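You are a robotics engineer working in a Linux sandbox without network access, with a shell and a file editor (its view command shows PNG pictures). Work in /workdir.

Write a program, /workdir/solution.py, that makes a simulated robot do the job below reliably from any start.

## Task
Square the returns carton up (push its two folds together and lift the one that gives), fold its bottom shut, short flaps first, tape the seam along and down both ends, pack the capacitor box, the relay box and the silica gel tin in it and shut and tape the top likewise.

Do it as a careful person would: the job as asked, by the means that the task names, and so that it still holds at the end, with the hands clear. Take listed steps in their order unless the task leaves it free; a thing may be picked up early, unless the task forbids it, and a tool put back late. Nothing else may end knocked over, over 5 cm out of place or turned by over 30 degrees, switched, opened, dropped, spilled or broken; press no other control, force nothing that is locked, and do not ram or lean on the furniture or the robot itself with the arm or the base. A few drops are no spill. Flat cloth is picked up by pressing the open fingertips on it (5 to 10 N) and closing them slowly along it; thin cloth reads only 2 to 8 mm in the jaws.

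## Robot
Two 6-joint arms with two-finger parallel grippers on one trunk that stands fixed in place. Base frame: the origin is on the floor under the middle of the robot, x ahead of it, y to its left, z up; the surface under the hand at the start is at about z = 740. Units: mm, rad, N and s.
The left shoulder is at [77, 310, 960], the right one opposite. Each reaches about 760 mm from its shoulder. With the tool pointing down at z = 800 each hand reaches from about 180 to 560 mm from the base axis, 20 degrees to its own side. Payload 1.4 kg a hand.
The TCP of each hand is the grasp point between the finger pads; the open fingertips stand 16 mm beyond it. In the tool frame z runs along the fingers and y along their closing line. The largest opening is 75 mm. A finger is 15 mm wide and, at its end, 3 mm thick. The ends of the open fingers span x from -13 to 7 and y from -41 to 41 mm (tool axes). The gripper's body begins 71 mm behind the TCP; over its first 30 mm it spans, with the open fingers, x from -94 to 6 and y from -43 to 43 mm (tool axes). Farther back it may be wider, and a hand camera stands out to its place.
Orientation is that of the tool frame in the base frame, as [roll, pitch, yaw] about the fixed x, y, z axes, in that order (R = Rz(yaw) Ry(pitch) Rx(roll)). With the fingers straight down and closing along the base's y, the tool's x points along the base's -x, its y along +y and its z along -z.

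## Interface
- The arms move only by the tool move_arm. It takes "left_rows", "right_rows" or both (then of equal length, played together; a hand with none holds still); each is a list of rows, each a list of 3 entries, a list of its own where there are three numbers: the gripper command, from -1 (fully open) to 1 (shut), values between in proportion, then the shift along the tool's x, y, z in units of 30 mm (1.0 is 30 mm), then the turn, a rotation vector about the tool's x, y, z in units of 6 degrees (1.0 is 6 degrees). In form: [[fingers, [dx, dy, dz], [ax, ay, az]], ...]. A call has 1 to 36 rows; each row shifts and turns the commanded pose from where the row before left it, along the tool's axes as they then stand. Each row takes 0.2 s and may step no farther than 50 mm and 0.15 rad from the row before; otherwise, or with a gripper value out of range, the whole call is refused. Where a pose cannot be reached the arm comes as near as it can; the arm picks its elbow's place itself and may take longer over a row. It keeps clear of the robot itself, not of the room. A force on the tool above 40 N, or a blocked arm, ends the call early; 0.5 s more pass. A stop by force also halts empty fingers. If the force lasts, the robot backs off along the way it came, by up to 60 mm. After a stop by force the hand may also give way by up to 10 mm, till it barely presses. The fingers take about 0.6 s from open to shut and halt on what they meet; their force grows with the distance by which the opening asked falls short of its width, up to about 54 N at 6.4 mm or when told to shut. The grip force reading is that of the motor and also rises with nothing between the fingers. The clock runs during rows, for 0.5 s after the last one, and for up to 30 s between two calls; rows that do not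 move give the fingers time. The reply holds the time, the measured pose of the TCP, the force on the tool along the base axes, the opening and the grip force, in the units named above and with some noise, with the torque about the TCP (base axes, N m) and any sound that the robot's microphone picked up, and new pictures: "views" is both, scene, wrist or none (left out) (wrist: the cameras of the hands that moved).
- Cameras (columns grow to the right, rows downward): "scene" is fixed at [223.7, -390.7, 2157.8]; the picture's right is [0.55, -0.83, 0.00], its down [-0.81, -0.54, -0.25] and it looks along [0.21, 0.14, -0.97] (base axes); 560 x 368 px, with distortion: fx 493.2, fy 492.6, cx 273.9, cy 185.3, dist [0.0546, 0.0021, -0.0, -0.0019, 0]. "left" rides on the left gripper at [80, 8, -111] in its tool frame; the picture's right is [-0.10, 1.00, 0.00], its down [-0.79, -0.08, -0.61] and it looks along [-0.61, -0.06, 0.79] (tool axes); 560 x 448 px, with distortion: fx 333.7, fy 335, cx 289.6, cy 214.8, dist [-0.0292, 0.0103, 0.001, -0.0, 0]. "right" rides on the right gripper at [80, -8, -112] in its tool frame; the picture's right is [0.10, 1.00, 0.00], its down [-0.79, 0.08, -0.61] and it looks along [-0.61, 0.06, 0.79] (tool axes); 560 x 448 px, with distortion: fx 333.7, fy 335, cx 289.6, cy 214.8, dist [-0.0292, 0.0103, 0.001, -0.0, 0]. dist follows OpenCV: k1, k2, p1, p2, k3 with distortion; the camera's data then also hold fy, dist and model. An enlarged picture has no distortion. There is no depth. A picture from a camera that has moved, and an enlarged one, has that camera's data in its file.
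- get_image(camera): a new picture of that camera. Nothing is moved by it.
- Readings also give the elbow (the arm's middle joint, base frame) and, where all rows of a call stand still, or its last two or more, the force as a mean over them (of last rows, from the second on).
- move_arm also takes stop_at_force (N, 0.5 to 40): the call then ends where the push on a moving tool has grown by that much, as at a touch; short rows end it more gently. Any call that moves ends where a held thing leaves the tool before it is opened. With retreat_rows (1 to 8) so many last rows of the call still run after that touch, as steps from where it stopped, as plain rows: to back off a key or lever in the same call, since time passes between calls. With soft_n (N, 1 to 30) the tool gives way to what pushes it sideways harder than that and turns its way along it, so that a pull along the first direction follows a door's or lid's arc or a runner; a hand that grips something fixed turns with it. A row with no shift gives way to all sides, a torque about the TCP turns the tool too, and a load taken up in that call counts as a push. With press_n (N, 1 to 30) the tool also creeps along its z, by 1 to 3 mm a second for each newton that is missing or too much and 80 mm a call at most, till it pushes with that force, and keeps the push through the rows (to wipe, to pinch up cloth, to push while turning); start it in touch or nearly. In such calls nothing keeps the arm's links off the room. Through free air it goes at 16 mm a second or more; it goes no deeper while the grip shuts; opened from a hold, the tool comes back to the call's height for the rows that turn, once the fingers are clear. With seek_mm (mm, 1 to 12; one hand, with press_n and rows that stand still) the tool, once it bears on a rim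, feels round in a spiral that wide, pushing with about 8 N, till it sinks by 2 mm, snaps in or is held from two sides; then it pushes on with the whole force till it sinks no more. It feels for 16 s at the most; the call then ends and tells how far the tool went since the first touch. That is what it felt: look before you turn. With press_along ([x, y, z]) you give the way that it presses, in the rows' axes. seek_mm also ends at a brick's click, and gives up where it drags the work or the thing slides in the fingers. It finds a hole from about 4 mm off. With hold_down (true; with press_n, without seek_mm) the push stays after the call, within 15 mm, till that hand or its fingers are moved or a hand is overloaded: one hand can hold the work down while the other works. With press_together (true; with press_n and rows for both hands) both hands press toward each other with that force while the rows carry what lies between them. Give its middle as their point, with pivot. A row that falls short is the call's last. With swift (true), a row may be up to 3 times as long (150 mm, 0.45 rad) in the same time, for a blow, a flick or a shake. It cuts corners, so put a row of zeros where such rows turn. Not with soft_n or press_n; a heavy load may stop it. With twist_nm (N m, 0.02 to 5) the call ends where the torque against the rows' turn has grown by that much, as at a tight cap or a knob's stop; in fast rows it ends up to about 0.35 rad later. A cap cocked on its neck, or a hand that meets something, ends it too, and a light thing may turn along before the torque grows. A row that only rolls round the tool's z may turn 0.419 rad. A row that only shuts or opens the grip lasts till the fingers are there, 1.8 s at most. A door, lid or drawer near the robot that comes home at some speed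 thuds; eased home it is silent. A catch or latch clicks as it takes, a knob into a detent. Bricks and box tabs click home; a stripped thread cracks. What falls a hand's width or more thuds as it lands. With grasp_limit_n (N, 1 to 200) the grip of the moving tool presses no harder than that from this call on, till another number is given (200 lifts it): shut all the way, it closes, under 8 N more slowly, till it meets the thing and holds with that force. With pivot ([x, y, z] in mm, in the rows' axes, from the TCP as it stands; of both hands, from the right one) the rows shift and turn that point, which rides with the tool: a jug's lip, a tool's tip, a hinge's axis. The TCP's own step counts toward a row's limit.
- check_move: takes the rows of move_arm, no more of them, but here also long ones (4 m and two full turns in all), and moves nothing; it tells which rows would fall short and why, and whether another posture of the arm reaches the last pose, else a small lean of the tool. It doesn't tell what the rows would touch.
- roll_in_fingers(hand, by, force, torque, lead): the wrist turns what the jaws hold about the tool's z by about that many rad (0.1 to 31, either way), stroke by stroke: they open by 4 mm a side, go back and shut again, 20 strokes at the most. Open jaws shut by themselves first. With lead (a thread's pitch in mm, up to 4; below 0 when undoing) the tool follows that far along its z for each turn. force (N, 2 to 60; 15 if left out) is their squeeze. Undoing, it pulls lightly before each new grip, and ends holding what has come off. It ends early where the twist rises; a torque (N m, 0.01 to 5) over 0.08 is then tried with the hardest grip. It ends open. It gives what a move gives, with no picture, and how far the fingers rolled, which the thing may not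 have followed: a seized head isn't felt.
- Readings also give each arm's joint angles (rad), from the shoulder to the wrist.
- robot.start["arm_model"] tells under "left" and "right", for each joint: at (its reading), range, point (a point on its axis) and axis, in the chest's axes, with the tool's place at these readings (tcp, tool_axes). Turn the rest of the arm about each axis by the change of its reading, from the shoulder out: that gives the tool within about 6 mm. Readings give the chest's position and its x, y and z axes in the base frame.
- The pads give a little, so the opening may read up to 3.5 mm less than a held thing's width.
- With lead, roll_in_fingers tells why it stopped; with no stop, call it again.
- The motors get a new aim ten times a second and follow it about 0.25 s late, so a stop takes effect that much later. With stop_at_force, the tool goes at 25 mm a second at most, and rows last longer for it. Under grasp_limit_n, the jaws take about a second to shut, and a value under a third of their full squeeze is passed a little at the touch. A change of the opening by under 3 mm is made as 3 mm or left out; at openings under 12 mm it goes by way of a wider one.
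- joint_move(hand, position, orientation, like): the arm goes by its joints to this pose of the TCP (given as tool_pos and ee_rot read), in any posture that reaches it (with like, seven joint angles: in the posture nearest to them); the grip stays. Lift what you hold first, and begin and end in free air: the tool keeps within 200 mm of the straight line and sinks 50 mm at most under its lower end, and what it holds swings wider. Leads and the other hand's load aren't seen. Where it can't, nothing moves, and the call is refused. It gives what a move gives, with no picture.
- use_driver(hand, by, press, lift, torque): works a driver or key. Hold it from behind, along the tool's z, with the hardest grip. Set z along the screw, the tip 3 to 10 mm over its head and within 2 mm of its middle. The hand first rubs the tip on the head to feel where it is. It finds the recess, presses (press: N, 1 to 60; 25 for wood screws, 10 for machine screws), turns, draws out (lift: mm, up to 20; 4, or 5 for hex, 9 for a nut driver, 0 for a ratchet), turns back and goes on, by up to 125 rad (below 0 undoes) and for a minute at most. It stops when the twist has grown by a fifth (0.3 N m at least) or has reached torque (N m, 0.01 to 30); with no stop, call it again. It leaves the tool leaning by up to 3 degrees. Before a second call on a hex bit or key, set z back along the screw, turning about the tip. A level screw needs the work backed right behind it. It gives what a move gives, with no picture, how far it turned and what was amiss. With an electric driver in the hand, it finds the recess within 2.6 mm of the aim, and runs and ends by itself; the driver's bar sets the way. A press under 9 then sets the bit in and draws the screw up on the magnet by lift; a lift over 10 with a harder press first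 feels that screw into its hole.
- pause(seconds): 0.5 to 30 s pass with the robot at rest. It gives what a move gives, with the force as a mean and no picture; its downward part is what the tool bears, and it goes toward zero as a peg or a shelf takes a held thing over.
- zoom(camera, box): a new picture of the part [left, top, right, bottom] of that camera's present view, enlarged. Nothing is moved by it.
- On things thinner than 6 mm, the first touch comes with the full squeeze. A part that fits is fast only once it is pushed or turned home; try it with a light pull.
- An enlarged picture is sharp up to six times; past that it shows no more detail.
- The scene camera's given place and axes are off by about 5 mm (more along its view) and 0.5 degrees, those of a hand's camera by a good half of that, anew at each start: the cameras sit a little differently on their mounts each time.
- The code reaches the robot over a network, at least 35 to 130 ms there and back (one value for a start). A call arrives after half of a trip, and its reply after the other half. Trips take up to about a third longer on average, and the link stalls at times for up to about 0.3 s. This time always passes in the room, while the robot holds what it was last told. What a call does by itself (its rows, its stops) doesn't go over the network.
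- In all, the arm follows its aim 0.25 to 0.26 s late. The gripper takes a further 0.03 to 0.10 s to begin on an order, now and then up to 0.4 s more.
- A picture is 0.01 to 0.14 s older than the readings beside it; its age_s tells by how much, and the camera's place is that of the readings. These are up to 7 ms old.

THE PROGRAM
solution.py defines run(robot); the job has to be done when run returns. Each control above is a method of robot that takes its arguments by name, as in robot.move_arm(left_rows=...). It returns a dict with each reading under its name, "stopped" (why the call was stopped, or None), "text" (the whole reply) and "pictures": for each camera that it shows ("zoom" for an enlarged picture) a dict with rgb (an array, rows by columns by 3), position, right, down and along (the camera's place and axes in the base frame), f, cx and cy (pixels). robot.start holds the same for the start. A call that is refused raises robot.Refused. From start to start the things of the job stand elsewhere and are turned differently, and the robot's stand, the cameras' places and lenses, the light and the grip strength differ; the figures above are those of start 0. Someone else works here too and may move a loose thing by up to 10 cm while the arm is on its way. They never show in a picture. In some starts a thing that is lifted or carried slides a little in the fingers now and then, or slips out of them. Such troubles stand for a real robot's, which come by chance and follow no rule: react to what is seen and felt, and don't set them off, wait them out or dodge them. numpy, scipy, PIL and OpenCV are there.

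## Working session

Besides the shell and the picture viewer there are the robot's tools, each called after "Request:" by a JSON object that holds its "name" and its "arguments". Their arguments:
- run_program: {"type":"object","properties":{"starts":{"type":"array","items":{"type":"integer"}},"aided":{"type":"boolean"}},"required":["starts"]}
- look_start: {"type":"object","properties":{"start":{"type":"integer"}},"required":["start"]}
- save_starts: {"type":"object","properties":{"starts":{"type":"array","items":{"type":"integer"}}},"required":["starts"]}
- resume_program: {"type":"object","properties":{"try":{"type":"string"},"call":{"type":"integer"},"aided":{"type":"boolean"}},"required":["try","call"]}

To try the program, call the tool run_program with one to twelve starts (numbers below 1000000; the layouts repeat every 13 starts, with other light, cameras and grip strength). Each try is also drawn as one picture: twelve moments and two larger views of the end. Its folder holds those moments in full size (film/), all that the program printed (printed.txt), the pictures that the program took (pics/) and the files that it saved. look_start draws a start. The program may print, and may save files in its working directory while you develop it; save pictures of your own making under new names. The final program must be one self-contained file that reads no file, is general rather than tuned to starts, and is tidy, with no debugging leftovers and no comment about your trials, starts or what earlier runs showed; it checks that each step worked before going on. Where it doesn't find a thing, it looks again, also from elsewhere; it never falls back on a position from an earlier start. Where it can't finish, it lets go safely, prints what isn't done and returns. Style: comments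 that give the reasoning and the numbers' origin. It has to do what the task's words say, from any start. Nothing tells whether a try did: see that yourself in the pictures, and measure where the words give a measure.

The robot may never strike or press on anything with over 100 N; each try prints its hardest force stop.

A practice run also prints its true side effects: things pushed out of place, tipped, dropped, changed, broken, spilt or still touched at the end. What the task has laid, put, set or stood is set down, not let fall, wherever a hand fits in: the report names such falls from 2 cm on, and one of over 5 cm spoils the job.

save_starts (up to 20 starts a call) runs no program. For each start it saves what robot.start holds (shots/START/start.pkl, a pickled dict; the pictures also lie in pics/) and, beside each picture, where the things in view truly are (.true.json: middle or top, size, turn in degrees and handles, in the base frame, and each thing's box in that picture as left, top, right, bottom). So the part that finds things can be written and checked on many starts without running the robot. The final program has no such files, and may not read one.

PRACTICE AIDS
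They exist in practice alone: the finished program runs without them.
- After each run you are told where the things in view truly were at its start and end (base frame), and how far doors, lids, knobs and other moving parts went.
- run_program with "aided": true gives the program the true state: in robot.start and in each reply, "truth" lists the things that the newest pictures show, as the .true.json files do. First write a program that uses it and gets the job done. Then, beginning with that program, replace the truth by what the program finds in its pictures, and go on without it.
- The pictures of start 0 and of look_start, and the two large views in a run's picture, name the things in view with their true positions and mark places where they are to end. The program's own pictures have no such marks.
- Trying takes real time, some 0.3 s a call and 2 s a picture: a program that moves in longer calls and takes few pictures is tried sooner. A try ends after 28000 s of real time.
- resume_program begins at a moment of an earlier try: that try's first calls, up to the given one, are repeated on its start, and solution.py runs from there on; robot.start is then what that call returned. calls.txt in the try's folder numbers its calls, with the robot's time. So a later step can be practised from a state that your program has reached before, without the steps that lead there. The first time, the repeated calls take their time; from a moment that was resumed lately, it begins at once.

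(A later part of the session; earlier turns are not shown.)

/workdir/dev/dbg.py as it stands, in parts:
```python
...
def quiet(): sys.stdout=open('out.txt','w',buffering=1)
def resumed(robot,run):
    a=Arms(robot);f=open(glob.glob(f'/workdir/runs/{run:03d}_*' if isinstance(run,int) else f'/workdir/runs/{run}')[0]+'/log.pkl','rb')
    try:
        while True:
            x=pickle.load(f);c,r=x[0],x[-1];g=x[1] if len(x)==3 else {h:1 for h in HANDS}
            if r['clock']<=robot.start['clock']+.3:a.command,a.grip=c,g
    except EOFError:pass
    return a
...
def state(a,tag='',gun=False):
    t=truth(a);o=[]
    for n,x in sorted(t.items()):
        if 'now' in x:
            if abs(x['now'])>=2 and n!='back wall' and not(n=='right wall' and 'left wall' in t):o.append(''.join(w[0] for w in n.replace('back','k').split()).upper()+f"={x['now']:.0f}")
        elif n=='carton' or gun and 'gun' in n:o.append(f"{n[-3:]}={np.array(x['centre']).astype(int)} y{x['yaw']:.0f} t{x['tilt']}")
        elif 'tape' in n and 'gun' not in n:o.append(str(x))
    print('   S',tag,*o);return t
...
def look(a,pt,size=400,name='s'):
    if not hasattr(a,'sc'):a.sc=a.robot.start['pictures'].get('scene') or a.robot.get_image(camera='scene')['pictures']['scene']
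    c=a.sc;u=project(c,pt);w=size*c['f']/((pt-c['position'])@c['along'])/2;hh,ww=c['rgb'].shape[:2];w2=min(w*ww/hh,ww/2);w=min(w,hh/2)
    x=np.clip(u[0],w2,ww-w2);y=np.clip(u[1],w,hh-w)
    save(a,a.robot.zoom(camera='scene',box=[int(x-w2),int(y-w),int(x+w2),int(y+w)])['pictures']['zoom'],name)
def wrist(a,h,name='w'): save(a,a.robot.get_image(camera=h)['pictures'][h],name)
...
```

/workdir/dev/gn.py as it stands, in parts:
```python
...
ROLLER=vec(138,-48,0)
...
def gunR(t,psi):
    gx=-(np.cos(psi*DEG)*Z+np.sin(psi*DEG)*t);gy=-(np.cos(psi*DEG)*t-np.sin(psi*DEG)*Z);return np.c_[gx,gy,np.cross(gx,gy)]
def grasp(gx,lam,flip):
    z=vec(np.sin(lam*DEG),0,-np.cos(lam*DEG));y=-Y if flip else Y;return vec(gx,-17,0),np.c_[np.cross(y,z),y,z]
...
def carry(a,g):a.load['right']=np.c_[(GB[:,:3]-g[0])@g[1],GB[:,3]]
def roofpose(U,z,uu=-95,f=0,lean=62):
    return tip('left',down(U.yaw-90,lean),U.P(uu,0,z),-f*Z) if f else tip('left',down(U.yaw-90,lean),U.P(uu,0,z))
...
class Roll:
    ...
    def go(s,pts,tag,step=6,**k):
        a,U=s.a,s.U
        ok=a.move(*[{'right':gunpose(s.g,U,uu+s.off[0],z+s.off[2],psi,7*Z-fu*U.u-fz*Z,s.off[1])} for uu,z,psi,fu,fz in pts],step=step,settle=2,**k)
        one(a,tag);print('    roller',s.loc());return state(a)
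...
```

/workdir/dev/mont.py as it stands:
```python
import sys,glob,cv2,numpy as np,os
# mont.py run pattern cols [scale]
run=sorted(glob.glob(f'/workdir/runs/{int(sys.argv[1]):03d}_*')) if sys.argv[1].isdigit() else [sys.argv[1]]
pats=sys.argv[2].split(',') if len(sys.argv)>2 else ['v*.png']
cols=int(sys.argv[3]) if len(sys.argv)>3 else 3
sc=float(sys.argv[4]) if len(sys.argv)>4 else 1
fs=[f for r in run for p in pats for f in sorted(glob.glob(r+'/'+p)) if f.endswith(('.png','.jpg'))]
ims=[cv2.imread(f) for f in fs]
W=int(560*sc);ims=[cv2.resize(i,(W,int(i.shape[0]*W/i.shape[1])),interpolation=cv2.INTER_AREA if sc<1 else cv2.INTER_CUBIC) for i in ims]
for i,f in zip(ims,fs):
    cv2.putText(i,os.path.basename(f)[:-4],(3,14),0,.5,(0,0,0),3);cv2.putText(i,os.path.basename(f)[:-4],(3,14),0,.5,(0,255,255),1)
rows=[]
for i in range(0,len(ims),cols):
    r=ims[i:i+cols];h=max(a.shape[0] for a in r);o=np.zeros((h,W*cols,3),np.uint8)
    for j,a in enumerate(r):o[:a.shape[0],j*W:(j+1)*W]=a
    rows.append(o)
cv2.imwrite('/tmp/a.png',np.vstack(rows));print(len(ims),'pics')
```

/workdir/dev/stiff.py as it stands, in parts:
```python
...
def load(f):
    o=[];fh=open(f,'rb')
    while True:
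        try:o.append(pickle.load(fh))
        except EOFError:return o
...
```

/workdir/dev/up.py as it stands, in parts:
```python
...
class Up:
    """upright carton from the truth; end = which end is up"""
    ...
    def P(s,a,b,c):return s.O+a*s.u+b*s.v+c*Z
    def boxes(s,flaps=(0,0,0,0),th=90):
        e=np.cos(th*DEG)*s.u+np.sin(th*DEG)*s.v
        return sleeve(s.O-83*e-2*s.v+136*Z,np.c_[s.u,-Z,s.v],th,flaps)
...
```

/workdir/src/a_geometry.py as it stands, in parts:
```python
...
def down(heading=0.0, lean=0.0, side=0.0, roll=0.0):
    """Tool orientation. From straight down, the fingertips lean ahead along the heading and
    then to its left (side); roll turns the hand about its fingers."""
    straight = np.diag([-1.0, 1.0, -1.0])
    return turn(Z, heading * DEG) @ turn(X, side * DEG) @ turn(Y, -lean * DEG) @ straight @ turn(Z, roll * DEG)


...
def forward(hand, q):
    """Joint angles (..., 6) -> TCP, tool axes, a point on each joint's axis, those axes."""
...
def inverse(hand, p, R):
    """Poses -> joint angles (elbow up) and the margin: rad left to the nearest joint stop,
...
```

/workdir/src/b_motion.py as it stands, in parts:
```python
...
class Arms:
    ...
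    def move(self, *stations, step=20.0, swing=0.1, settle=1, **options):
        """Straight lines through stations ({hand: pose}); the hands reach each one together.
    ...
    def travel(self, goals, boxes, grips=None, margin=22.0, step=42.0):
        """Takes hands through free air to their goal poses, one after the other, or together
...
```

Request:
{"name": "resume_program", "arguments": {"try": "044_start6", "call": 182, "aided": true}}

```text
start 6: the program ran to its end; ended at 383 s after 22 calls; force stops 0; side effects: w gun is still touched; picture: runs/045_start6/film.png
truly, at the start (base frame, mm): returns carton middle [491.0, -7.0, 742.0], turned -85.0 degrees; capacitor box middle [599.0, 328.0, 769.0], turned -21.0 degrees; returns carton inside top [446.0, -11.0, 828.0], turned -85.0 degrees; relay box middle [494.0, 263.0, 766.0], turned -79.0 degrees; silica gel tin middle [611.0, 190.0, 769.0], turned -178.0 degrees; returns carton front bottom flap middle [397.0, -15.0, 742.0], turned to 0.0 degrees (shut 90.0, open 0.0); returns carton left bottom flap middle [398.0, 21.0, 749.0], turned to 0.0 degrees (shut 90.0, open 0.0); returns carton back bottom flap middle [412.0, -184.0, 752.0], turned to 0.0 degrees (shut 90.0, open 0.0); returns carton left wall middle [488.0, 28.0, 749.0], turned to 2.0 degrees (shut 90.0, open 0.0); returns carton back wall middle [505.0, -176.0, 752.0], turned to 178.0 degrees (shut 90.0, open 0.0); returns carton left top flap middle [578.0, 36.0, 749.0], turned to 0.0 degrees (shut 90.0, open 0.0); returns carton front top flap middle [584.0, 1.0, 742.0], turned to 0.0 degrees (shut 90.0, open 0.0); returns board middle [492.0, 263.0, 744.0], turned -79.0 degrees; returns carton back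 top flap middle [599.0, -168.0, 752.0], turned to 0.0 degrees (shut 90.0, open 0.0)
truly, at the end (base frame, mm): returns carton middle [365.0, -154.0, 876.0], turned -85.0 degrees; capacitor box middle [599.0, 328.0, 769.0], turned -21.0 degrees; returns carton inside top [452.0, -147.0, 921.0], turned -85.0 degrees; relay box middle [494.0, 263.0, 766.0], turned -79.0 degrees; silica gel tin middle [611.0, 190.0, 769.0], turned -178.0 degrees; red tape gun middle [479.0, -394.0, 1185.0], turned -105.0 degrees; returns carton left bottom flap middle [444.0, -70.0, 923.0], turned to 90.0 degrees (shut 90.0, open 0.0); returns carton left wall middle [442.0, -27.0, 876.0], turned to 88.7 degrees (shut 90.0, open 0.0); returns carton front bottom flap middle [408.0, -151.0, 927.0], turned to 90.3 degrees (shut 90.0, open 0.0); returns carton back bottom flap middle [496.0, -147.0, 927.0], turned to 90.3 degrees (shut 90.0, open 0.0); returns carton left top flap middle [442.0, -28.0, 787.0], turned to 0.4 degrees (shut 90.0, open 0.0); returns carton back wall middle [539.0, -143.0, 876.0], turned to 91.3 degrees (shut 90.0, open 0.0); returns carton right bottom flap middle [460.0, -227.0, 923.0], turned to 90.0 degrees (shut 90.0, open 0.0); returns carton right wall middle [463.0, -270.0, 876.0], turned to 88.7 degrees (shut 90.0, open 0.0); returns board middle [492.0, 263.0, 744.0], turned -79.0 degrees
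truly, parts that move: returns carton front bottom flap turns from 90 (shut) to 0 (open) degrees: 0 at the start, 0 to 90.3 on the way, 90.3 at the end; returns carton left bottom flap turns from 90 (shut) to 0 (open) degrees: 0 at the start, 0 to 90 on the way, 90 at the end; returns carton back bottom flap turns from 90 (shut) to 0 (open) degrees: 0 at the start, 0 to 90.3 on the way, 90.3 at the end; returns carton left wall turns from 90 (shut) to 0 (open) degrees: 2 at the start, 2 to 88.7 on the way, 88.7 at the end; returns carton back wall turns from 90 (shut) to 0 (open) degrees: 178 at the start, 91.3 to 178 on the way, 91.3 at the end; returns carton left top flap turns from 90 (shut) to 0 (open) degrees: 0 at the start, 0 to 0.4 on the way, 0.4 at the end; returns carton front top flap turns from 90 (shut) to 0 (open) degrees: 0 at the start, 0 to 0 on the way, 0 at the end; returns carton back top flap turns from 90 (shut) to 0 (open) degrees: 0 at the start, 0 to 0 on the way, 0 at the end
```

```bash
cd /workdir; cat runs/045_start6/out.txt; python3 dev/mont.py 045 'v*.png' 3
```

```text
   S left off KBF=90 ton=[ 365 -154  876] y-85 t90 FBF=90 LBF=90 LW=89 RBF=90
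ease t=365 | l [440   0 998] e=[ 1 -1 -2] F=[-1  0 -1] | r [ 472 -151 1158] e=[ -2   2 -19] F=[ 0  0 -4] w=21.8
    roller [  7.    4.6 214.9]
   S  KBF=90 ton=[ 365 -154  876] y-85 t90 FBF=90 LBF=90 LW=89 RBF=90
up t=367 | l [440   0 998] e=[ 1 -1 -2] F=[ 0  0 -1] | r [ 473 -150 1180] e=[ -2   2 -17] F=[ 0  0 -6] w=21.8
    roller [  6.2   5.6 236.6]
   S  KBF=90 ton=[ 365 -154  876] y-85 t90 FBF=90 LBF=90 LW=89 RBF=90
up t=369 | l [440   0 998] e=[ 1 -1 -2] F=[0 0 0] | r [ 472 -141 1216] e=[ -1   2 -16] F=[ 1  1 -3] w=21.8
    roller [ -3.6   5.4 272.1]
   S  KBF=90 ton=[ 365 -154  876] y-85 t90 FBF=90 LBF=90 LW=89 RBF=90
   | heard: snap
up t=372 | l [440   0 998] e=[ 1 -1 -2] F=[ 0 -1  0] | r [ 469 -120 1255] e=[ -2   3 -17] F=[ 0 -2 -4] w=21.8
    roller [-24.8   5.1 311.1]
   S  KBF=90 ton=[ 365 -154  876] y-85 t90 FBF=90 LBF=90 LW=89
back t=379 | l [440   1 999] e=[ 1 -1 -1] F=[0 0 0] | r [ 484 -299 1252] e=[ -3   3 -22] F=[-1  1 -6] w=21.8
    roller [154.6   1.6 308.8]
   S  KBF=90 ton=[ 365 -154  876] y-85 t90 FBF=90 LBF=90 LW=89
back t=383 | l [440   1 999] e=[ 1 -1 -1] F=[0 0 1] | r [ 491 -369 1251] e=[ -2   2 -23] F=[-2  0 -5] w=21.8
    roller [225.2   2.  307.3]
   S  KBF=90 ton=[ 365 -154  876] y-85 t90 FBF=90 LBF=90 LW=89 RBF=90
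6 pics
```

View /tmp/a.png

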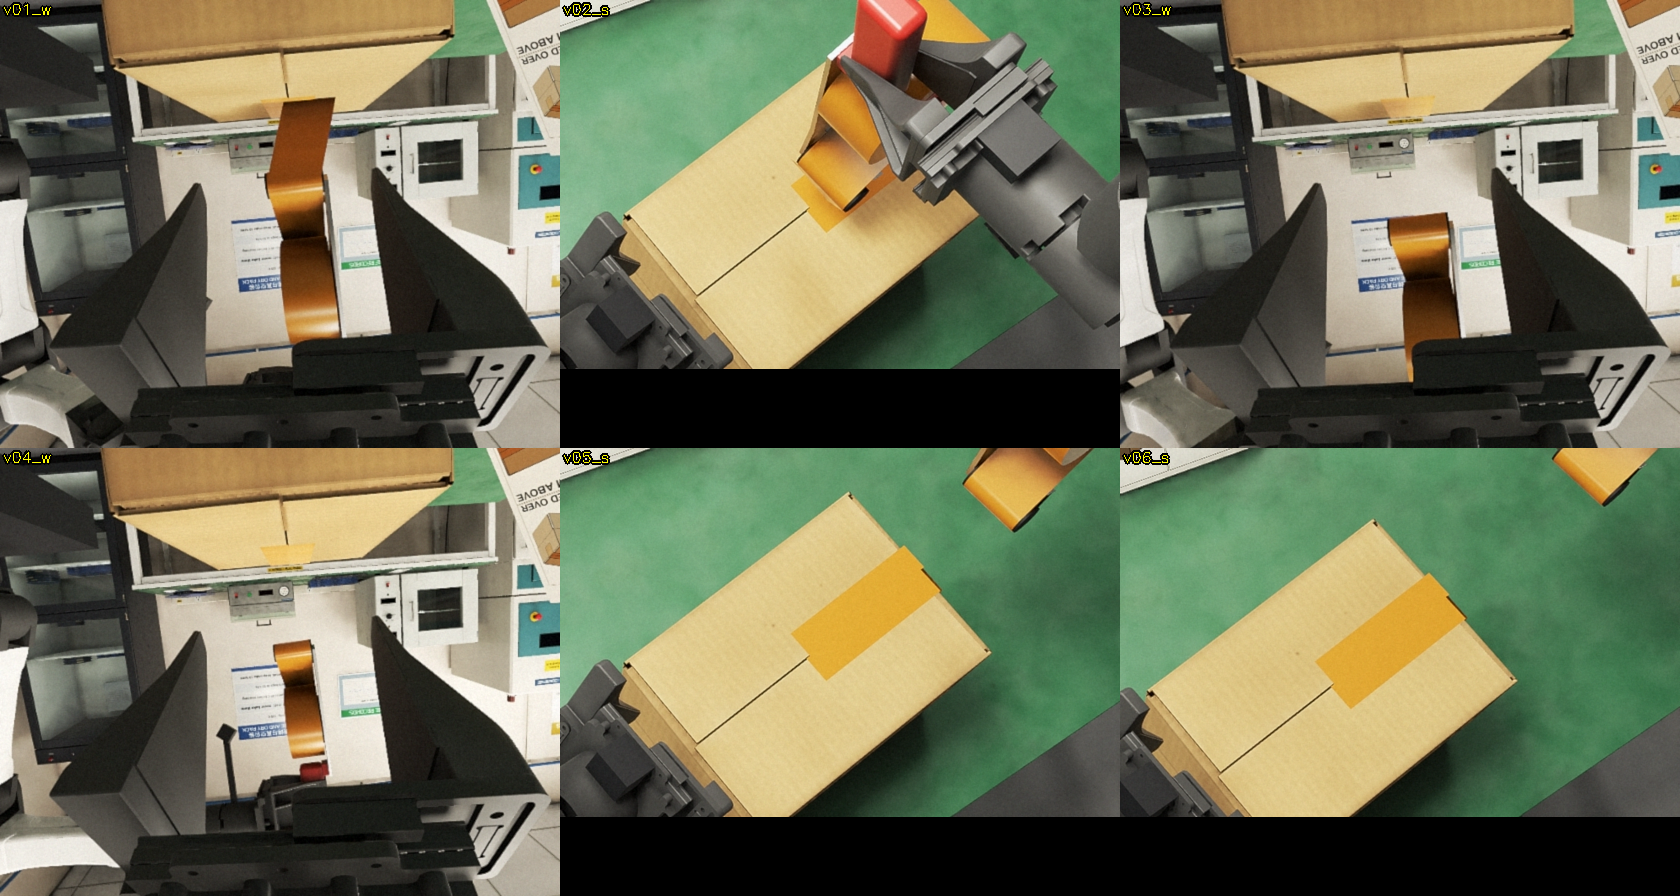

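```bash
cd /workdir; ls runs/045_start6/film; python3 -c "
import cv2,glob
for f in sorted(glob.glob('runs/045_start6/film/*'))[-4:]:print(f,cv2.imread(f).shape if f.endswith(('png','jpg')) else '')
i=cv2.imread('runs/045_start6/film.png');print(i.shape);cv2.imwrite('/tmp/a.png',i[i.shape[0]//2:])"
```

```text
00_336s.png
01_336s.png
02_356s.png
03_356s.png
04_356s.png
05_356s.png
06_369s.png
07_369s.png
08_369s.png
09_369s.png
10_383s.png
11_383s.png
runs/045_start6/film/08_369s.png (400, 640, 3)
runs/045_start6/film/09_369s.png (400, 640, 3)
runs/045_start6/film/10_383s.png (400, 640, 3)
runs/045_start6/film/11_383s.png (400, 640, 3)
(1000, 1280, 3)
```

View /tmp/a.png

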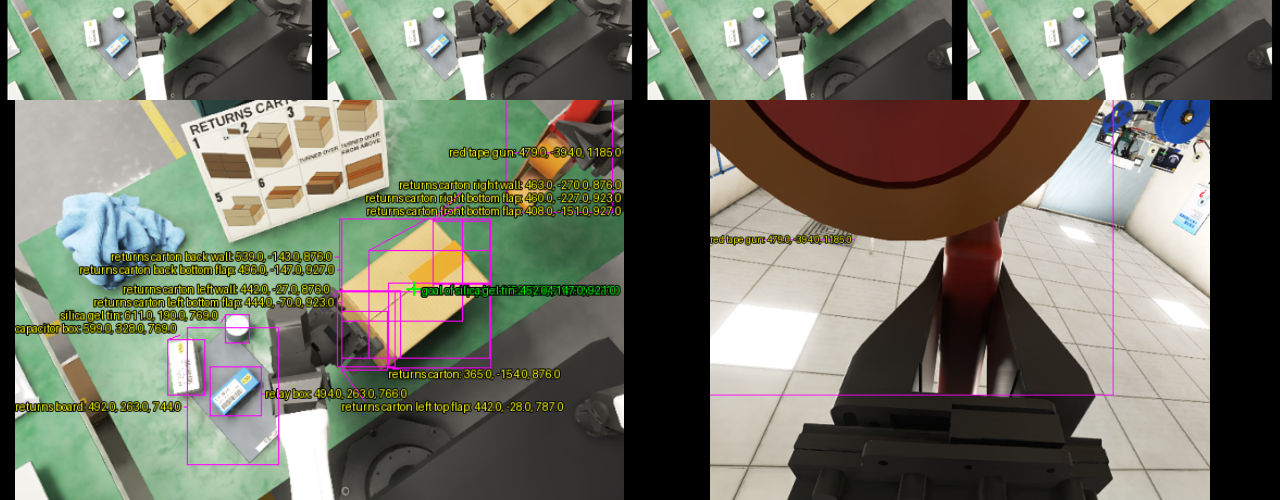

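```bash
cd /workdir; cat > solution.py <<'E'
import sys; sys.path.insert(0,'/workdir/dev')
from gn import *
def run(robot):
    quiet()
    a=resumed(robot,'044_start6');U=Up(a,mock=(451,-148,-85))
    g=grasp(-60,0,1);carry(a,g);r=Roll(a,U,g);r.off[1]=4;go=r.go
    a.move({'left':roofpose(U,250,-160)},step=10);state(a,'left off')
    a.travel({'left':(vec(470,330,850),down(-90,45))},U.boxes((90,90,90,90))+[box((550,260,765),(250,250,60))])
    go([(-40,203,25,0,10),(-80,203,45,0,9),(-110,203,55,0,8)],'top');wrist(a,'left')
    go([(-124,203,55,0,6)],'edge')
    for t in(20,40,60,80):
        go([(-124-16*np.sin(t*DEG),187+16*np.cos(t*DEG),60,-4*np.sin(t*DEG)*np.cos(t*DEG),5*np.cos(t*DEG))],f'corner{t}')
    wrist(a,'left')
    for z in(175,160,145,130):
        go([(-138,z,60,-1,0)],f'wall{z}')
    wrist(a,'left');look(a,U.P(-80,0,180),300)
    for p in(50,40,30):
        go([(-138,130,p,-1,0)],f'cut{p}')
    wrist(a,'left')
    go([(-190,150,30,0,0)],'away');wrist(a,'left')
    go([(-200,260,20,0,0)],'away');wrist(a,'left')
E
python3 dev/mock.py 6 44 359
```

```text
mock end     roller [-199.    16.3  290
```

Request:
{"name": "resume_program", "arguments": {"try": "044_start6", "call": 182, "aided": true}}

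```text
start 6: the program ran to its end; ended at 407 s after 43 calls; force stops 0; side effects: w gun is still touched; picture: runs/046_start6/film.png
truly, at the start (base frame, mm): returns carton middle [491.0, -7.0, 742.0], turned -85.0 degrees; capacitor box middle [599.0, 328.0, 769.0], turned -21.0 degrees; returns carton inside top [446.0, -11.0, 828.0], turned -85.0 degrees; relay box middle [494.0, 263.0, 766.0], turned -79.0 degrees; silica gel tin middle [611.0, 190.0, 769.0], turned -178.0 degrees; returns carton front bottom flap middle [397.0, -15.0, 742.0], turned to 0.0 degrees (shut 90.0, open 0.0); returns carton left bottom flap middle [398.0, 21.0, 749.0], turned to 0.0 degrees (shut 90.0, open 0.0); returns carton back bottom flap middle [412.0, -184.0, 752.0], turned to 0.0 degrees (shut 90.0, open 0.0); returns carton left wall middle [488.0, 28.0, 749.0], turned to 2.0 degrees (shut 90.0, open 0.0); returns carton back wall middle [505.0, -176.0, 752.0], turned to 178.0 degrees (shut 90.0, open 0.0); returns carton left top flap middle [578.0, 36.0, 749.0], turned to 0.0 degrees (shut 90.0, open 0.0); returns carton front top flap middle [584.0, 1.0, 742.0], turned to 0.0 degrees (shut 90.0, open 0.0); returns board middle [492.0, 263.0, 744.0], turned -79.0 degrees; returns carton back top flap middle [599.0, -168.0, 752.0], turned to 0.0 degrees (shut 90.0, open 0.0)
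truly, at the end (base frame, mm): returns carton middle [366.0, -149.0, 876.0], turned -86.0 degrees; capacitor box middle [599.0, 328.0, 769.0], turned -21.0 degrees; returns carton inside top [453.0, -143.0, 921.0], turned -86.0 degrees; relay box middle [494.0, 263.0, 766.0], turned -79.0 degrees; silica gel tin middle [611.0, 190.0, 769.0], turned -178.0 degrees; red tape gun middle [442.0, 56.0, 1147.0], turned -88.0 degrees; returns board middle [492.0, 263.0, 744.0], turned -79.0 degrees; returns carton left bottom flap middle [446.0, -66.0, 923.0], turned to 90.0 degrees (shut 90.0, open 0.0); returns carton left wall middle [444.0, -23.0, 876.0], turned to 88.7 degrees (shut 90.0, open 0.0); returns carton front bottom flap middle [409.0, -146.0, 927.0], turned to 90.2 degrees (shut 90.0, open 0.0); returns carton back bottom flap middle [497.0, -143.0, 927.0], turned to 90.3 degrees (shut 90.0, open 0.0); returns carton left top flap middle [444.0, -23.0, 787.0], turned to 0.4 degrees (shut 90.0, open 0.0); returns carton back wall middle [540.0, -140.0, 876.0], turned to 91.3 degrees (shut 90.0, open 0.0); returns carton right bottom flap middle [460.0, -223.0, 923.0], turned to 90.0 degrees (shut 90.0, open 0.0); shielding bag middle [760.0, 670.0, 805.0]
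truly, parts that move: returns carton front bottom flap turns from 90 (shut) to 0 (open) degrees: 0 at the start, 0 to 90.3 on the way, 90.2 at the end; returns carton left bottom flap turns from 90 (shut) to 0 (open) degrees: 0 at the start, 0 to 90 on the way, 90 at the end; returns carton back bottom flap turns from 90 (shut) to 0 (open) degrees: 0 at the start, 0 to 90.3 on the way, 90.3 at the end; returns carton left wall turns from 90 (shut) to 0 (open) degrees: 2 at the start, 2 to 88.7 on the way, 88.7 at the end; returns carton back wall turns from 90 (shut) to 0 (open) degrees: 178 at the start, 91.3 to 178 on the way, 91.3 at the end; returns carton left top flap turns from 90 (shut) to 0 (open) degrees: 0 at the start, 0 to 0.4 on the way, 0.4 at the end; returns carton front top flap turns from 90 (shut) to 0 (open) degrees: 0 at the start, 0 to 1.1 on the way, 1.1 at the end; returns carton back top flap turns from 90 (shut) to 0 (open) degrees: 0 at the start, 0 to 1.4 on the way, 1.3 at the end
```

```bash
cd /workdir; sed 's/ | l [^|]*|/ |/; s/KBF=90 //; s/FBF=90 LBF=90//' runs/046_start6/out.txt; python3 dev/mont.py 046 'v*.png' 4 .8
```

```text
   S left off ton=[ 365 -154  876] y-85 t90  LW=89
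top t=376 | r [ 446  111 1079] e=[-3  1 -3] F=[-1 -2 -2] w=21.8
    roller [-111.1   -0.6  199.2]
   S  ton=[ 365 -154  876] y-85 t90  LW=89
edge t=378 | r [ 446  125 1079] e=[-2  2 -6] F=[-2 -2 -4] w=21.8
    roller [-124.7    1.6  199.4]
   S  ton=[ 365 -154  876] y-85 t90  LW=89
corner20 t=380 | r [ 446  138 1066] e=[-1  3 -7] F=[-1 -3 -4] w=21.8
    roller [-121.6   -1.1  206. ]
   S  ton=[ 365 -154  876] y-85 t90  LW=89
corner40 t=381 | r [ 445  140 1065] e=[-1  3 -6] F=[-2 -3 -3] w=21.8
    roller [-120.4   -3.2  210.3]
   S  ton=[ 365 -154  876] y-85 t90  LW=89
corner60 t=382 | r [ 445  143 1062] e=[-1  3 -7] F=[-1 -1 -4] w=21.8
    roller [-120.5   -2.1  211.8]
   S  ton=[ 365 -154  876] y-85 t90  LW=89
corner80 t=384 | r [ 445  148 1061] e=[-1  2 -6] F=[ 0  1 -3] w=21.8
    roller [-124.4    0.5  211.6]
   S  ton=[ 365 -154  876] y-85 t90  LW=89
wall175 t=386 | r [ 444  145 1046] e=[-2  3 -7] F=[ 0  0 -4] w=21.8
    roller [-118.6   -1.1  201.8]
   S  ton=[ 365 -154  876] y-85 t90  LW=89
wall160 t=387 | r [ 445  144 1035] e=[-2  2 -3] F=[-1  1  0] w=21.8
    roller [-113.2   -0.7  198.5]
   S  ton=[ 365 -154  876] y-85 t90  LW=89
   | heard: rip
wall145 t=389 | r [ 444  143 1024] e=[-2  0  1] F=[1 0 2] w=21.8
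    roller [-106.8   -1.5  197.1]
   S  ton=[ 365 -154  876] y-85 t90  LW=89
wall130 t=391 | r [ 445  144 1011] e=[-2  1  4] F=[ 1 -1  4] w=21.8
    roller [-102.8   -0.9  195.9]
   S  ton=[ 365 -154  876] y-85 t90  LW=89
   | heard: rip
cut50 t=393 | r [ 447  117 1038] e=[-2 -1  6] F=[0 2 5] w=21.8
    roller [-90.   -1.1 194.8]
   S  ton=[ 365 -154  876] y-85 t90  LW=89 RBF=90
   | heard: rip
cut40 t=396 | r [ 449   88 1066] e=[-2 -2 12] F=[-1  2  9] w=21.8
    roller [-81.4   1.6 192.9]
   S  ton=[ 365 -154  876] y-85 t90  LW=89 RBF=90
cut30 t=398 | r [ 452   57 1090] e=[-2 -2 20] F=[-2  2 13] w=22.6
    roller [-80.5   9.8 188.2]
   S  ton=[ 366 -154  876] y-85 t90  LW=89 RBF=90
   | heard: rip
away t=401 | r [ 447  107 1101] e=[-2 -7 10] F=[-1 -2  8] w=22.6
    roller [-142.9    3.2  190.5]
   S  ton=[ 365 -147  883] y-85 t90  LW=89 RBF=90
away t=406 | r [ 449   93 1202] e=[ -2   4 -10] F=[ 1  3 -3] w=21.8
    roller [-199.2    3.4  262.9]
   S  ton=[ 366 -149  876] y-86 t90  LW=89 RBF=90
7 pics
```

View /tmp/a.png

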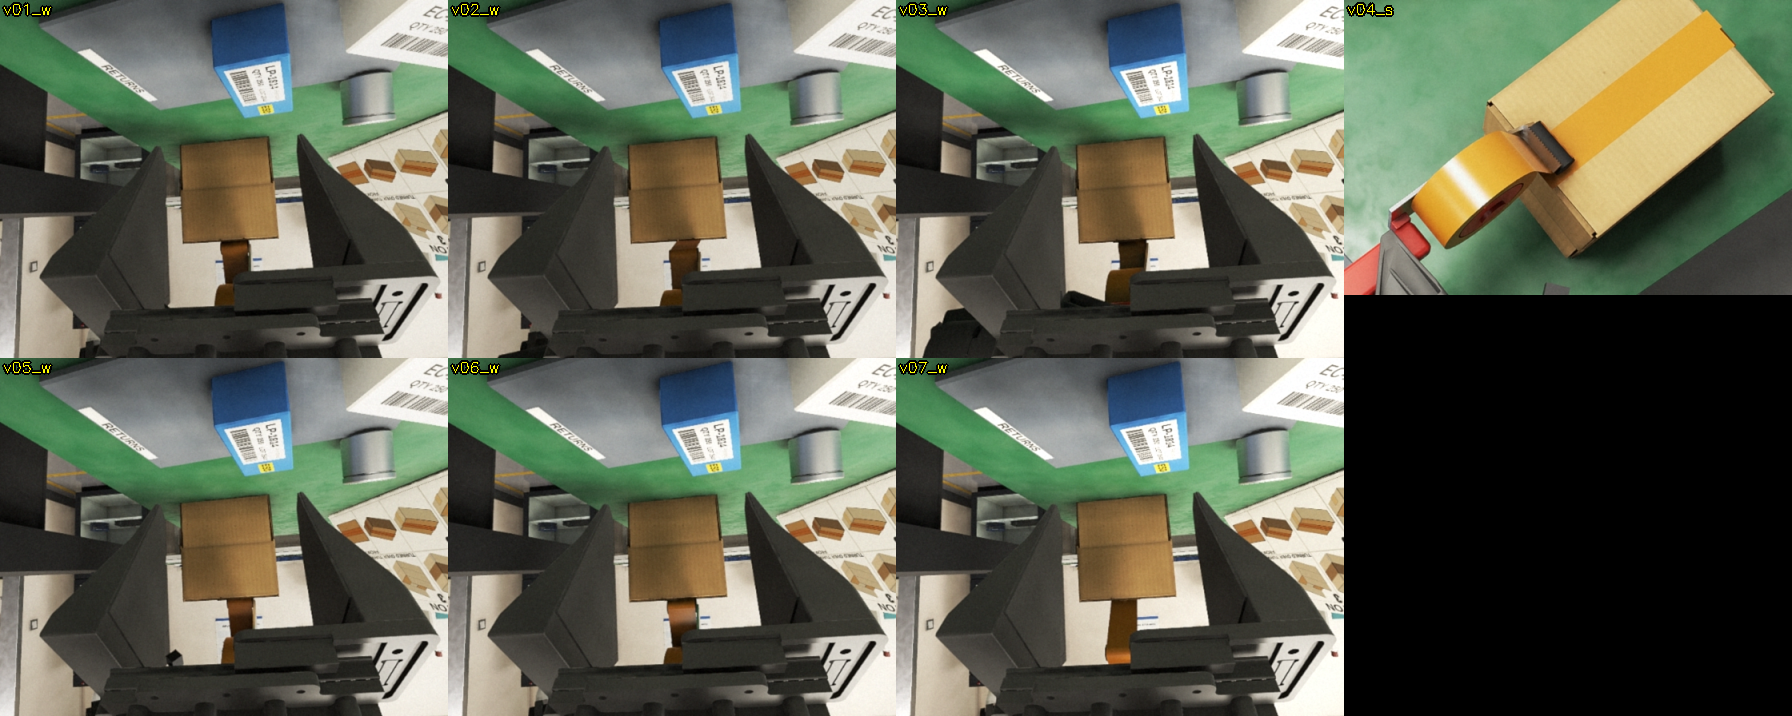

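```bash
cd /workdir; cat > /tmp/fit.py <<'E'
import sys; sys.path.insert(0,'/workdir/dev')
from gn import *
g=grasp(-60,0,1)
for run in(42,44,45,46):
    f=open(glob.glob(f'runs/{run:03d}_*')[0]+'/log.pkl','rb')
    try:
        while True:
            c,gr,r=pickle.load(f)
            if r['clock']<328:continue
            h='right';R=Rotation.from_euler('xyz',r[h+'_ee_rot']).as_matrix();p=vec(*r[h+'_tool_pos'])
            qc=inverse(h,*c[h])[0];qm=inverse(h,p,R)[0]
            pts,ax=forward(h,qm)[2:];cg=p+R@((vec(15,-8,0)-g[0])@g[1])
            tq=np.array([np.cross(a,(cg-o)/1000)@(-4*Z) for a,o in zip(ax,pts)])
            print(run,round(r['clock']),'q',np.round(qm/DEG).astype(int),'dq',np.round((qm-qc)/DEG,1),'model',np.round(tq/STIFFNESS/DEG,1),'F',r[h+'_wrist_force'][2])
    except EOFError:pass
E
python3 /tmp/fit.py
```

```text
42 330 q [-33  51  70  59  -2  93] dq [ 0.2 -0.1  1.1 -1.3 -1.7  0.3] model [ 0.   0.3  0.2 -0.  -2.3 -0. ] F -5.3
42 336 q [ -2 -21 142 -26   7 -11] dq [ 0.5  0.1  0.6  4.1 -0.7  1.1] model [0.  0.2 0.3 1.8 0.  0.8] F -4.2
44 338 q [ -2 -19 144 -35   7 -10] dq [ 0.4  0.2  0.8  3.7 -0.5  0.7] model [0.  0.3 0.3 1.8 0.  0.7] F -4.1
44 340 q [  4 -19 144 -34   0 -10] dq [ 0.3  0.5  0.4  3.6 -0.6  0. ] model [0.  0.3 0.3 1.8 0.  0.8] F -4.5
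44 342 q [  4 -19 144 -34   0 -10] dq [-0.1  0.4  0.3  3.8 -3.7 -5.4] model [0.  0.3 0.3 1.8 0.  0.7] F -5.8
44 344 q [  4 -21 139 -27   0 -10] dq [ 0.   0.3  0.6  3.8 -3.1 -3.9] model [0.  0.3 0.3 1.8 0.  0.7] F -5.4
44 346 q [  5 -23 133 -20   0 -10] dq [ 0.2  0.4  0.6  3.7 -3.1 -3.8] model [0.  0.3 0.3 1.8 0.  0.7] F -6.2
44 348 q [  6 -23 126 -13  -1 -10] dq [ 0.2  0.3  0.3  3.7 -0.3  0.2] model [0.  0.3 0.3 1.8 0.  0.8] F -5.0
44 351 q [ 11 -23 130 -19  -5 -10] dq [ 0.1 -0.1  0.2  1.6  0.   0.6] model [ 0.   0.3  0.3  1.8 -0.   0.7] F 0.0
44 353 q [ 11 -23 130 -19  -6 -10] dq [ 0.3 -0.1  0.  -2.2 -0.3  0.3] model [ 0.   0.3  0.3  1.8 -0.   0.7] F 0.4
44 356 q [ 21 -21 130 -21 -16 -10] dq [ 0.2 -0.4  0.4 -3.8 -0.6 -0.4] model [ 0.   0.3  0.3  1.8 -0.1  0.7] F 2.3
44 359 q [ 31 -16 126 -22 -26 -10] dq [ 0.2 -0.3  0.1 -3.1 -0.5 -0.3] model [ 0.   0.3  0.3  1.6 -0.1  0.7] F 2.8
45 362 q [ 31 -17 127 -22 -26 -10] dq [ 0.2 -0.3  0.1 -3.1 -0.5 -0.2] model [ 0.   0.3  0.3  1.6 -0.1  0.7] F 1.5
45 365 q [ 31 -17 124 -17 -27 -10] dq [ 0.5  0.3  0.7  2.8 -0.6  0.9] model [ 0.   0.3  0.3  1.6 -0.   0.7] F -4.2
45 367 q [ 31 -17 119 -12 -27 -10] dq [ 0.5  0.4  0.4  2.9 -0.6  0.9] model [ 0.   0.3  0.3  1.6 -0.   0.7] F -5.6
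45 369 q [ 33 -15 110  -5 -28  -9] dq [ 0.3  0.3  0.4  3.  -0.1  1. ] model [ 0.   0.3  0.3  1.6 -0.   0.7] F -2.8
45 372 q [ 37 -11  98   3 -32  -9] dq [ 0.4  0.   1.   2.3 -0.2  1.1] model [ 0.   0.3  0.3  1.5 -0.   0.7] F -4.5
45 379 q [ -2 -20 104   6   6  -9] dq [ 0.8 -0.2  0.9  3.9 -1.1  1.1] model [0.  0.3 0.3 1.8 0.  0.7] F -5.6
45 383 q [-17 -16 101   5  22 -10] dq [ 0.4 -0.2  1.2  3.6 -0.8  1. ] model [ 0.   0.3  0.3  1.8 -0.   0.7] F -4.7
46 362 q [ 31 -16 126 -22 -26 -10] dq [ 0.2 -0.3  0.1 -3.1 -0.5 -0.2] model [ 0.   0.3  0.3  1.6 -0.1  0.7] F 1.9
46 366 q [ 31 -16 126 -22 -26 -10] dq [ 0.2 -0.3  0.1 -3.1 -0.5 -0.2] model [ 0.   0.3  0.3  1.6 -0.1  0.7] F 2.7
46 376 q [ 65  32  90 -30 -60 -54] dq [ 0.4  0.  -0.1  1.6 -0.3 -0.1] model [0.  0.3 0.2 0.5 0.1 2.6] F -1.8
46 378 q [ 65  34  86 -29 -60 -54] dq [0.2 0.1 0.3 1.1 0.2 1.9] model [0.  0.3 0.2 0.5 0.1 2.6] F -4.3
46 380 q [ 66  39  81 -29 -62 -61] dq [ 0.2  0.3 -0.2  1.4  0.2  3. ] model [0.  0.3 0.2 0.4 0.1 2.8] F -3.8
46 381 q [ 67  40  80 -29 -63 -63] dq [ 0.2  0.2 -0.3  1.6  0.2  3.2] model [0.  0.3 0.2 0.4 0.1 2.8] F -3.3
46 382 q [ 67  41  80 -29 -63 -64] dq [0.2 0.3 0.  1.1 0.3 2.8] model [0.  0.3 0.2 0.4 0.1 2.9] F -3.5
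46 384 q [ 67  42  79 -31 -62 -65] dq [ 0.2  0.3 -0.1  0.8 -0.   2.7] model [0.  0.3 0.2 0.4 0.1 2.9] F -3.2
46 386 q [ 67  43  81 -33 -62 -67] dq [ 0.3  0.2 -0.   1.6  0.1  3. ] model [0.  0.3 0.2 0.4 0.1 2.9] F -4.3
46 387 q [ 67  44  83 -36 -63 -70] dq [ 0.2  0.2 -0.2  1.1 -0.1 -0.1] model [0.  0.3 0.2 0.4 0.1 2.9] F -0.3
46 389 q [ 67  45  84 -38 -63 -73] dq [ 0.3 -0.2  0.1  1.3 -0.1 -3. ] model [0.  0.3 0.2 0.4 0.1 3. ] F 1.8
46 391 q [ 67  47  84 -40 -63 -76] dq [ 0.3 -0.1 -0.5  2.2 -0.1 -6.1] model [0.  0.3 0.2 0.3 0.1 3. ] F 3.5
46 393 q [ 65  39  91 -39 -61 -68] dq [ 0.3  0.2 -0.7  1.7 -0.3 -9.2] model [0.  0.3 0.2 0.4 0.  2.9] F 5.2
46 396 q [ 63  30  98 -40 -59 -59] dq [  0.5  -0.1  -0.9   0.8  -0.2 -12. ] model [ 0.   0.3  0.2  0.5 -0.1  2.7] F 8.7
46 398 q [ 61  22 105 -41 -56 -50] dq [  0.5  -0.4  -0.9  -1.4   0.7 -14.3] model [ 0.   0.3  0.2  0.7 -0.3  2.3] F 12.7
46 401 q [ 64  29  90 -32 -60 -44] dq [  0.4  -0.2  -0.6  -0.   -1.3 -10.2] model [ 0.   0.3  0.2  0.6 -0.2  2.2] F 7.6
46 406 q [ 62  22  75  -7 -57 -21] dq [0.3 0.3 0.7 0.9 0.1 1.2] model [ 0.   0.3  0.2  0.9 -0.   1.3] F -3.0
```

```bash
cd /workdir; cat >> dev/gn.py <<'E'
def gunpose(g,U,uu,z,psi,F=0*X,vv=0):
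    R=gunR(-U.u,psi)@g[1];pt=(ROLLER-g[0])@g[1];w=U.P(uu,vv,z);p=w-R@pt
    q=inverse('right',p,R)[0];pts,ax=forward('right',q)[2:]
    L=[(w,F),(p+R@((vec(15,-8,0)-g[0])@g[1]),4*Z),(p+R@vec(-44,0,-70),4*Z)]
    tq=sum(np.array([np.cross(a,(x-o)/1000)@f for a,o in zip(ax,pts)]) for x,f in L)
    return forward('right',q+tq/STIFFNESS)[:2]
E
sed -i 's/psi,7\*Z-fu/psi,-fu/' dev/gn.py
cat > solution.py <<'E'
import sys; sys.path.insert(0,'/workdir/dev')
from gn import *
def run(robot):
    quiet()
    a=resumed(robot,'044_start6');U=Up(a,mock=(451,-148,-85))
    g=grasp(-60,0,1);carry(a,g);r=Roll(a,U,g);r.off[1]=4;go=r.go
    a.move({'left':roofpose(U,250,-160)},step=10);state(a,'left off')
    a.travel({'left':(vec(470,330,850),down(-90,45))},U.boxes((90,90,90,90))+[box((550,260,765),(250,250,60))])
    go([(-40,201,25,0,6),(-80,201,45,0,6),(-110,201,55,0,6)],'top');look(a,U.P(-80,0,180),250)
    go([(-130,201,60,0,3),(-155,201,60,0,0)],'edge');look(a,U.P(-100,0,180),250)
    go([(-165,175,62,0,0)],'out');wrist(a,'left')
    for uu,z in((-150,172),(-140,172),(-135,160),(-130,145),(-125,130)):
        go([(uu,z,62,0,0)],f'wall{z}')
    wrist(a,'left');look(a,U.P(-80,0,180),300)
    for p in(50,40,30):
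        go([(-125,130,p,0,0)],f'cut{p}')
    wrist(a,'left')
    go([(-190,150,30,0,0)],'away');wrist(a,'left')
    go([(-220,280,20,0,0)],'away');wrist(a,'left')
E
python3 dev/mock.py 6 44 359
```

```text
mock end     roller [-224.    15.7  311
```

Request:
{"name": "resume_program", "arguments": {"try": "044_start6", "call": 182, "aided": true}}

```text
start 6: the program ran to its end; ended at 408 s after 40 calls; force stops 0; side effects: w gun is still touched; picture: runs/047_start6/film.png
truly, at the start (base frame, mm): returns carton middle [491.0, -7.0, 742.0], turned -85.0 degrees; capacitor box middle [599.0, 328.0, 769.0], turned -21.0 degrees; returns carton inside top [446.0, -11.0, 828.0], turned -85.0 degrees; relay box middle [494.0, 263.0, 766.0], turned -79.0 degrees; silica gel tin middle [611.0, 190.0, 769.0], turned -178.0 degrees; returns carton front bottom flap middle [397.0, -15.0, 742.0], turned to 0.0 degrees (shut 90.0, open 0.0); returns carton left bottom flap middle [398.0, 21.0, 749.0], turned to 0.0 degrees (shut 90.0, open 0.0); returns carton back bottom flap middle [412.0, -184.0, 752.0], turned to 0.0 degrees (shut 90.0, open 0.0); returns carton left wall middle [488.0, 28.0, 749.0], turned to 2.0 degrees (shut 90.0, open 0.0); returns carton back wall middle [505.0, -176.0, 752.0], turned to 178.0 degrees (shut 90.0, open 0.0); returns carton left top flap middle [578.0, 36.0, 749.0], turned to 0.0 degrees (shut 90.0, open 0.0); returns carton front top flap middle [584.0, 1.0, 742.0], turned to 0.0 degrees (shut 90.0, open 0.0); returns board middle [492.0, 263.0, 744.0], turned -79.0 degrees; returns carton back top flap middle [599.0, -168.0, 752.0], turned to 0.0 degrees (shut 90.0, open 0.0)
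truly, at the end (base frame, mm): returns carton middle [367.0, -175.0, 876.0], turned -85.0 degrees; capacitor box middle [599.0, 328.0, 769.0], turned -21.0 degrees; returns carton inside top [453.0, -167.0, 921.0], turned -85.0 degrees; relay box middle [494.0, 263.0, 766.0], turned -79.0 degrees; silica gel tin middle [611.0, 190.0, 769.0], turned -178.0 degrees; red tape gun middle [441.0, 77.0, 1168.0], turned -86.0 degrees; returns board middle [492.0, 263.0, 744.0], turned -79.0 degrees; returns carton left bottom flap middle [446.0, -90.0, 923.0], turned to 90.0 degrees (shut 90.0, open 0.0); returns carton left wall middle [443.0, -47.0, 876.0], turned to 88.7 degrees (shut 90.0, open 0.0); returns carton left top flap middle [443.0, -47.0, 787.0], turned to 0.4 degrees (shut 90.0, open 0.0); returns carton back bottom flap middle [497.0, -166.0, 927.0], turned to 90.2 degrees (shut 90.0, open 0.0); returns carton front bottom flap middle [410.0, -171.0, 927.0], turned to 90.2 degrees (shut 90.0, open 0.0); returns carton back wall middle [540.0, -162.0, 876.0], turned to 91.3 degrees (shut 90.0, open 0.0)
truly, parts that move: returns carton front bottom flap turns from 90 (shut) to 0 (open) degrees: 0 at the start, 0 to 90.3 on the way, 90.2 at the end; returns carton left bottom flap turns from 90 (shut) to 0 (open) degrees: 0 at the start, 0 to 90 on the way, 90 at the end; returns carton back bottom flap turns from 90 (shut) to 0 (open) degrees: 0 at the start, 0 to 90.3 on the way, 90.2 at the end; returns carton left wall turns from 90 (shut) to 0 (open) degrees: 2 at the start, 2 to 88.7 on the way, 88.7 at the end; returns carton back wall turns from 90 (shut) to 0 (open) degrees: 178 at the start, 91.3 to 178 on the way, 91.3 at the end; returns carton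 left top flap turns from 90 (shut) to 0 (open) degrees: 0 at the start, 0 to 0.4 on the way, 0.4 at the end; returns carton front top flap turns from 90 (shut) to 0 (open) degrees: 0 at the start, 0 to 1.1 on the way, 1.1 at the end; returns carton back top flap turns from 90 (shut) to 0 (open) degrees: 0 at the start, 0 to 1.2 on the way, 1.2 at the end
```

```bash
cd /workdir; sed 's/ | l [^|]*|/ |/; s/KBF=90 //; s/FBF=90 LBF=90//' runs/047_start6/out.txt; python3 dev/mont.py 047 'v*.png' 4 .8
```

```text
   S left off ton=[ 365 -154  876] y-85 t90  LW=89
   | heard: rip, rip
top t=376 | r [ 448  111 1086] e=[-2 -1  0] F=[0 0 1] w=21.8
    roller [-118.3    3.6  198.5]
   S  ton=[ 365 -154  876] y-85 t90  LW=89
edge t=380 | r [ 443  167 1074] e=[-1  3 -8] F=[-1 -2 -4] w=21.8
    roller [-157.9    5.5  204.6]
   S  ton=[ 365 -154  876] y-85 t90  LW=89 RBF=90
out t=382 | r [ 441  183 1042] e=[-2  4 -9] F=[ 0 -2 -4] w=21.8
    roller [-169.4    4.4  178. ]
   S  ton=[ 365 -154  876] y-85 t90  LW=89 RBF=90
wall172 t=384 | r [ 443  168 1037] e=[ -2   4 -11] F=[ 2  4 -5] w=21.8
    roller [-154.3    4.6  173.4]
   S  ton=[ 365 -154  876] y-85 t90  LW=89 RBF=90
wall172 t=386 | r [ 444  158 1037] e=[ -1   3 -10] F=[ 1  2 -6] w=21.8
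    roller [-143.7    4.8  174.3]
   S  ton=[ 365 -154  876] y-85 t90  LW=89 RBF=90
wall160 t=387 | r [ 445  152 1026] e=[-1  3 -9] F=[-1 -1 -4] w=21.8
    roller [-138.6    5.5  162.7]
   S  ton=[ 365 -155  876] y-85 t90  LW=89 RBF=90
wall145 t=389 | r [ 445  148 1013] e=[-1  3 -7] F=[-1 -1 -5] w=21.8
    roller [-134.4    6.2  149.1]
   S  ton=[ 366 -159  876] y-85 t90  LW=89 RBF=90
wall130 t=391 | r [445 143 998] e=[-2  3 -8] F=[ 0  0 -3] w=21.8
    roller [-129.5    5.8  133.9]
   S  ton=[ 366 -164  876] y-85 t90  LW=89 RBF=90
cut50 t=394 | r [ 448  115 1026] e=[ -1   4 -10] F=[ 0  1 -4] w=21.8
    roller [-130.     5.7  131.9]
   S  ton=[ 366 -167  876] y-85 t90  LW=89 RBF=90
cut40 t=396 | r [ 451   86 1048] e=[-1  4 -9] F=[ 0  0 -5] w=21.8
    roller [-131.5    6.3  132.4]
   S  ton=[ 366 -167  876] y-85 t90  LW=89 RBF=90
cut30 t=398 | r [ 453   55 1064] e=[-2  4 -9] F=[ 0  2 -5] w=21.8
    roller [-131.7    5.8  133.5]
   S  ton=[ 367 -175  876] y-85 t90  LW=89 RBF=90
away t=402 | r [ 448  118 1085] e=[-1  3 -8] F=[-1 -2 -5] w=21.8
    roller [-196.4    5.9  154. ]
   S  ton=[ 367 -175  876] y-85 t90  LW=89 RBF=90
   | heard: snap
away t=408 | r [ 447  113 1224] e=[ -1   4 -10] F=[ 0 -3 -6] w=21.8
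    roller [-223.     3.8  284.3]
   S  ton=[ 367 -175  876] y-85 t90  LW=89
8 pics
```

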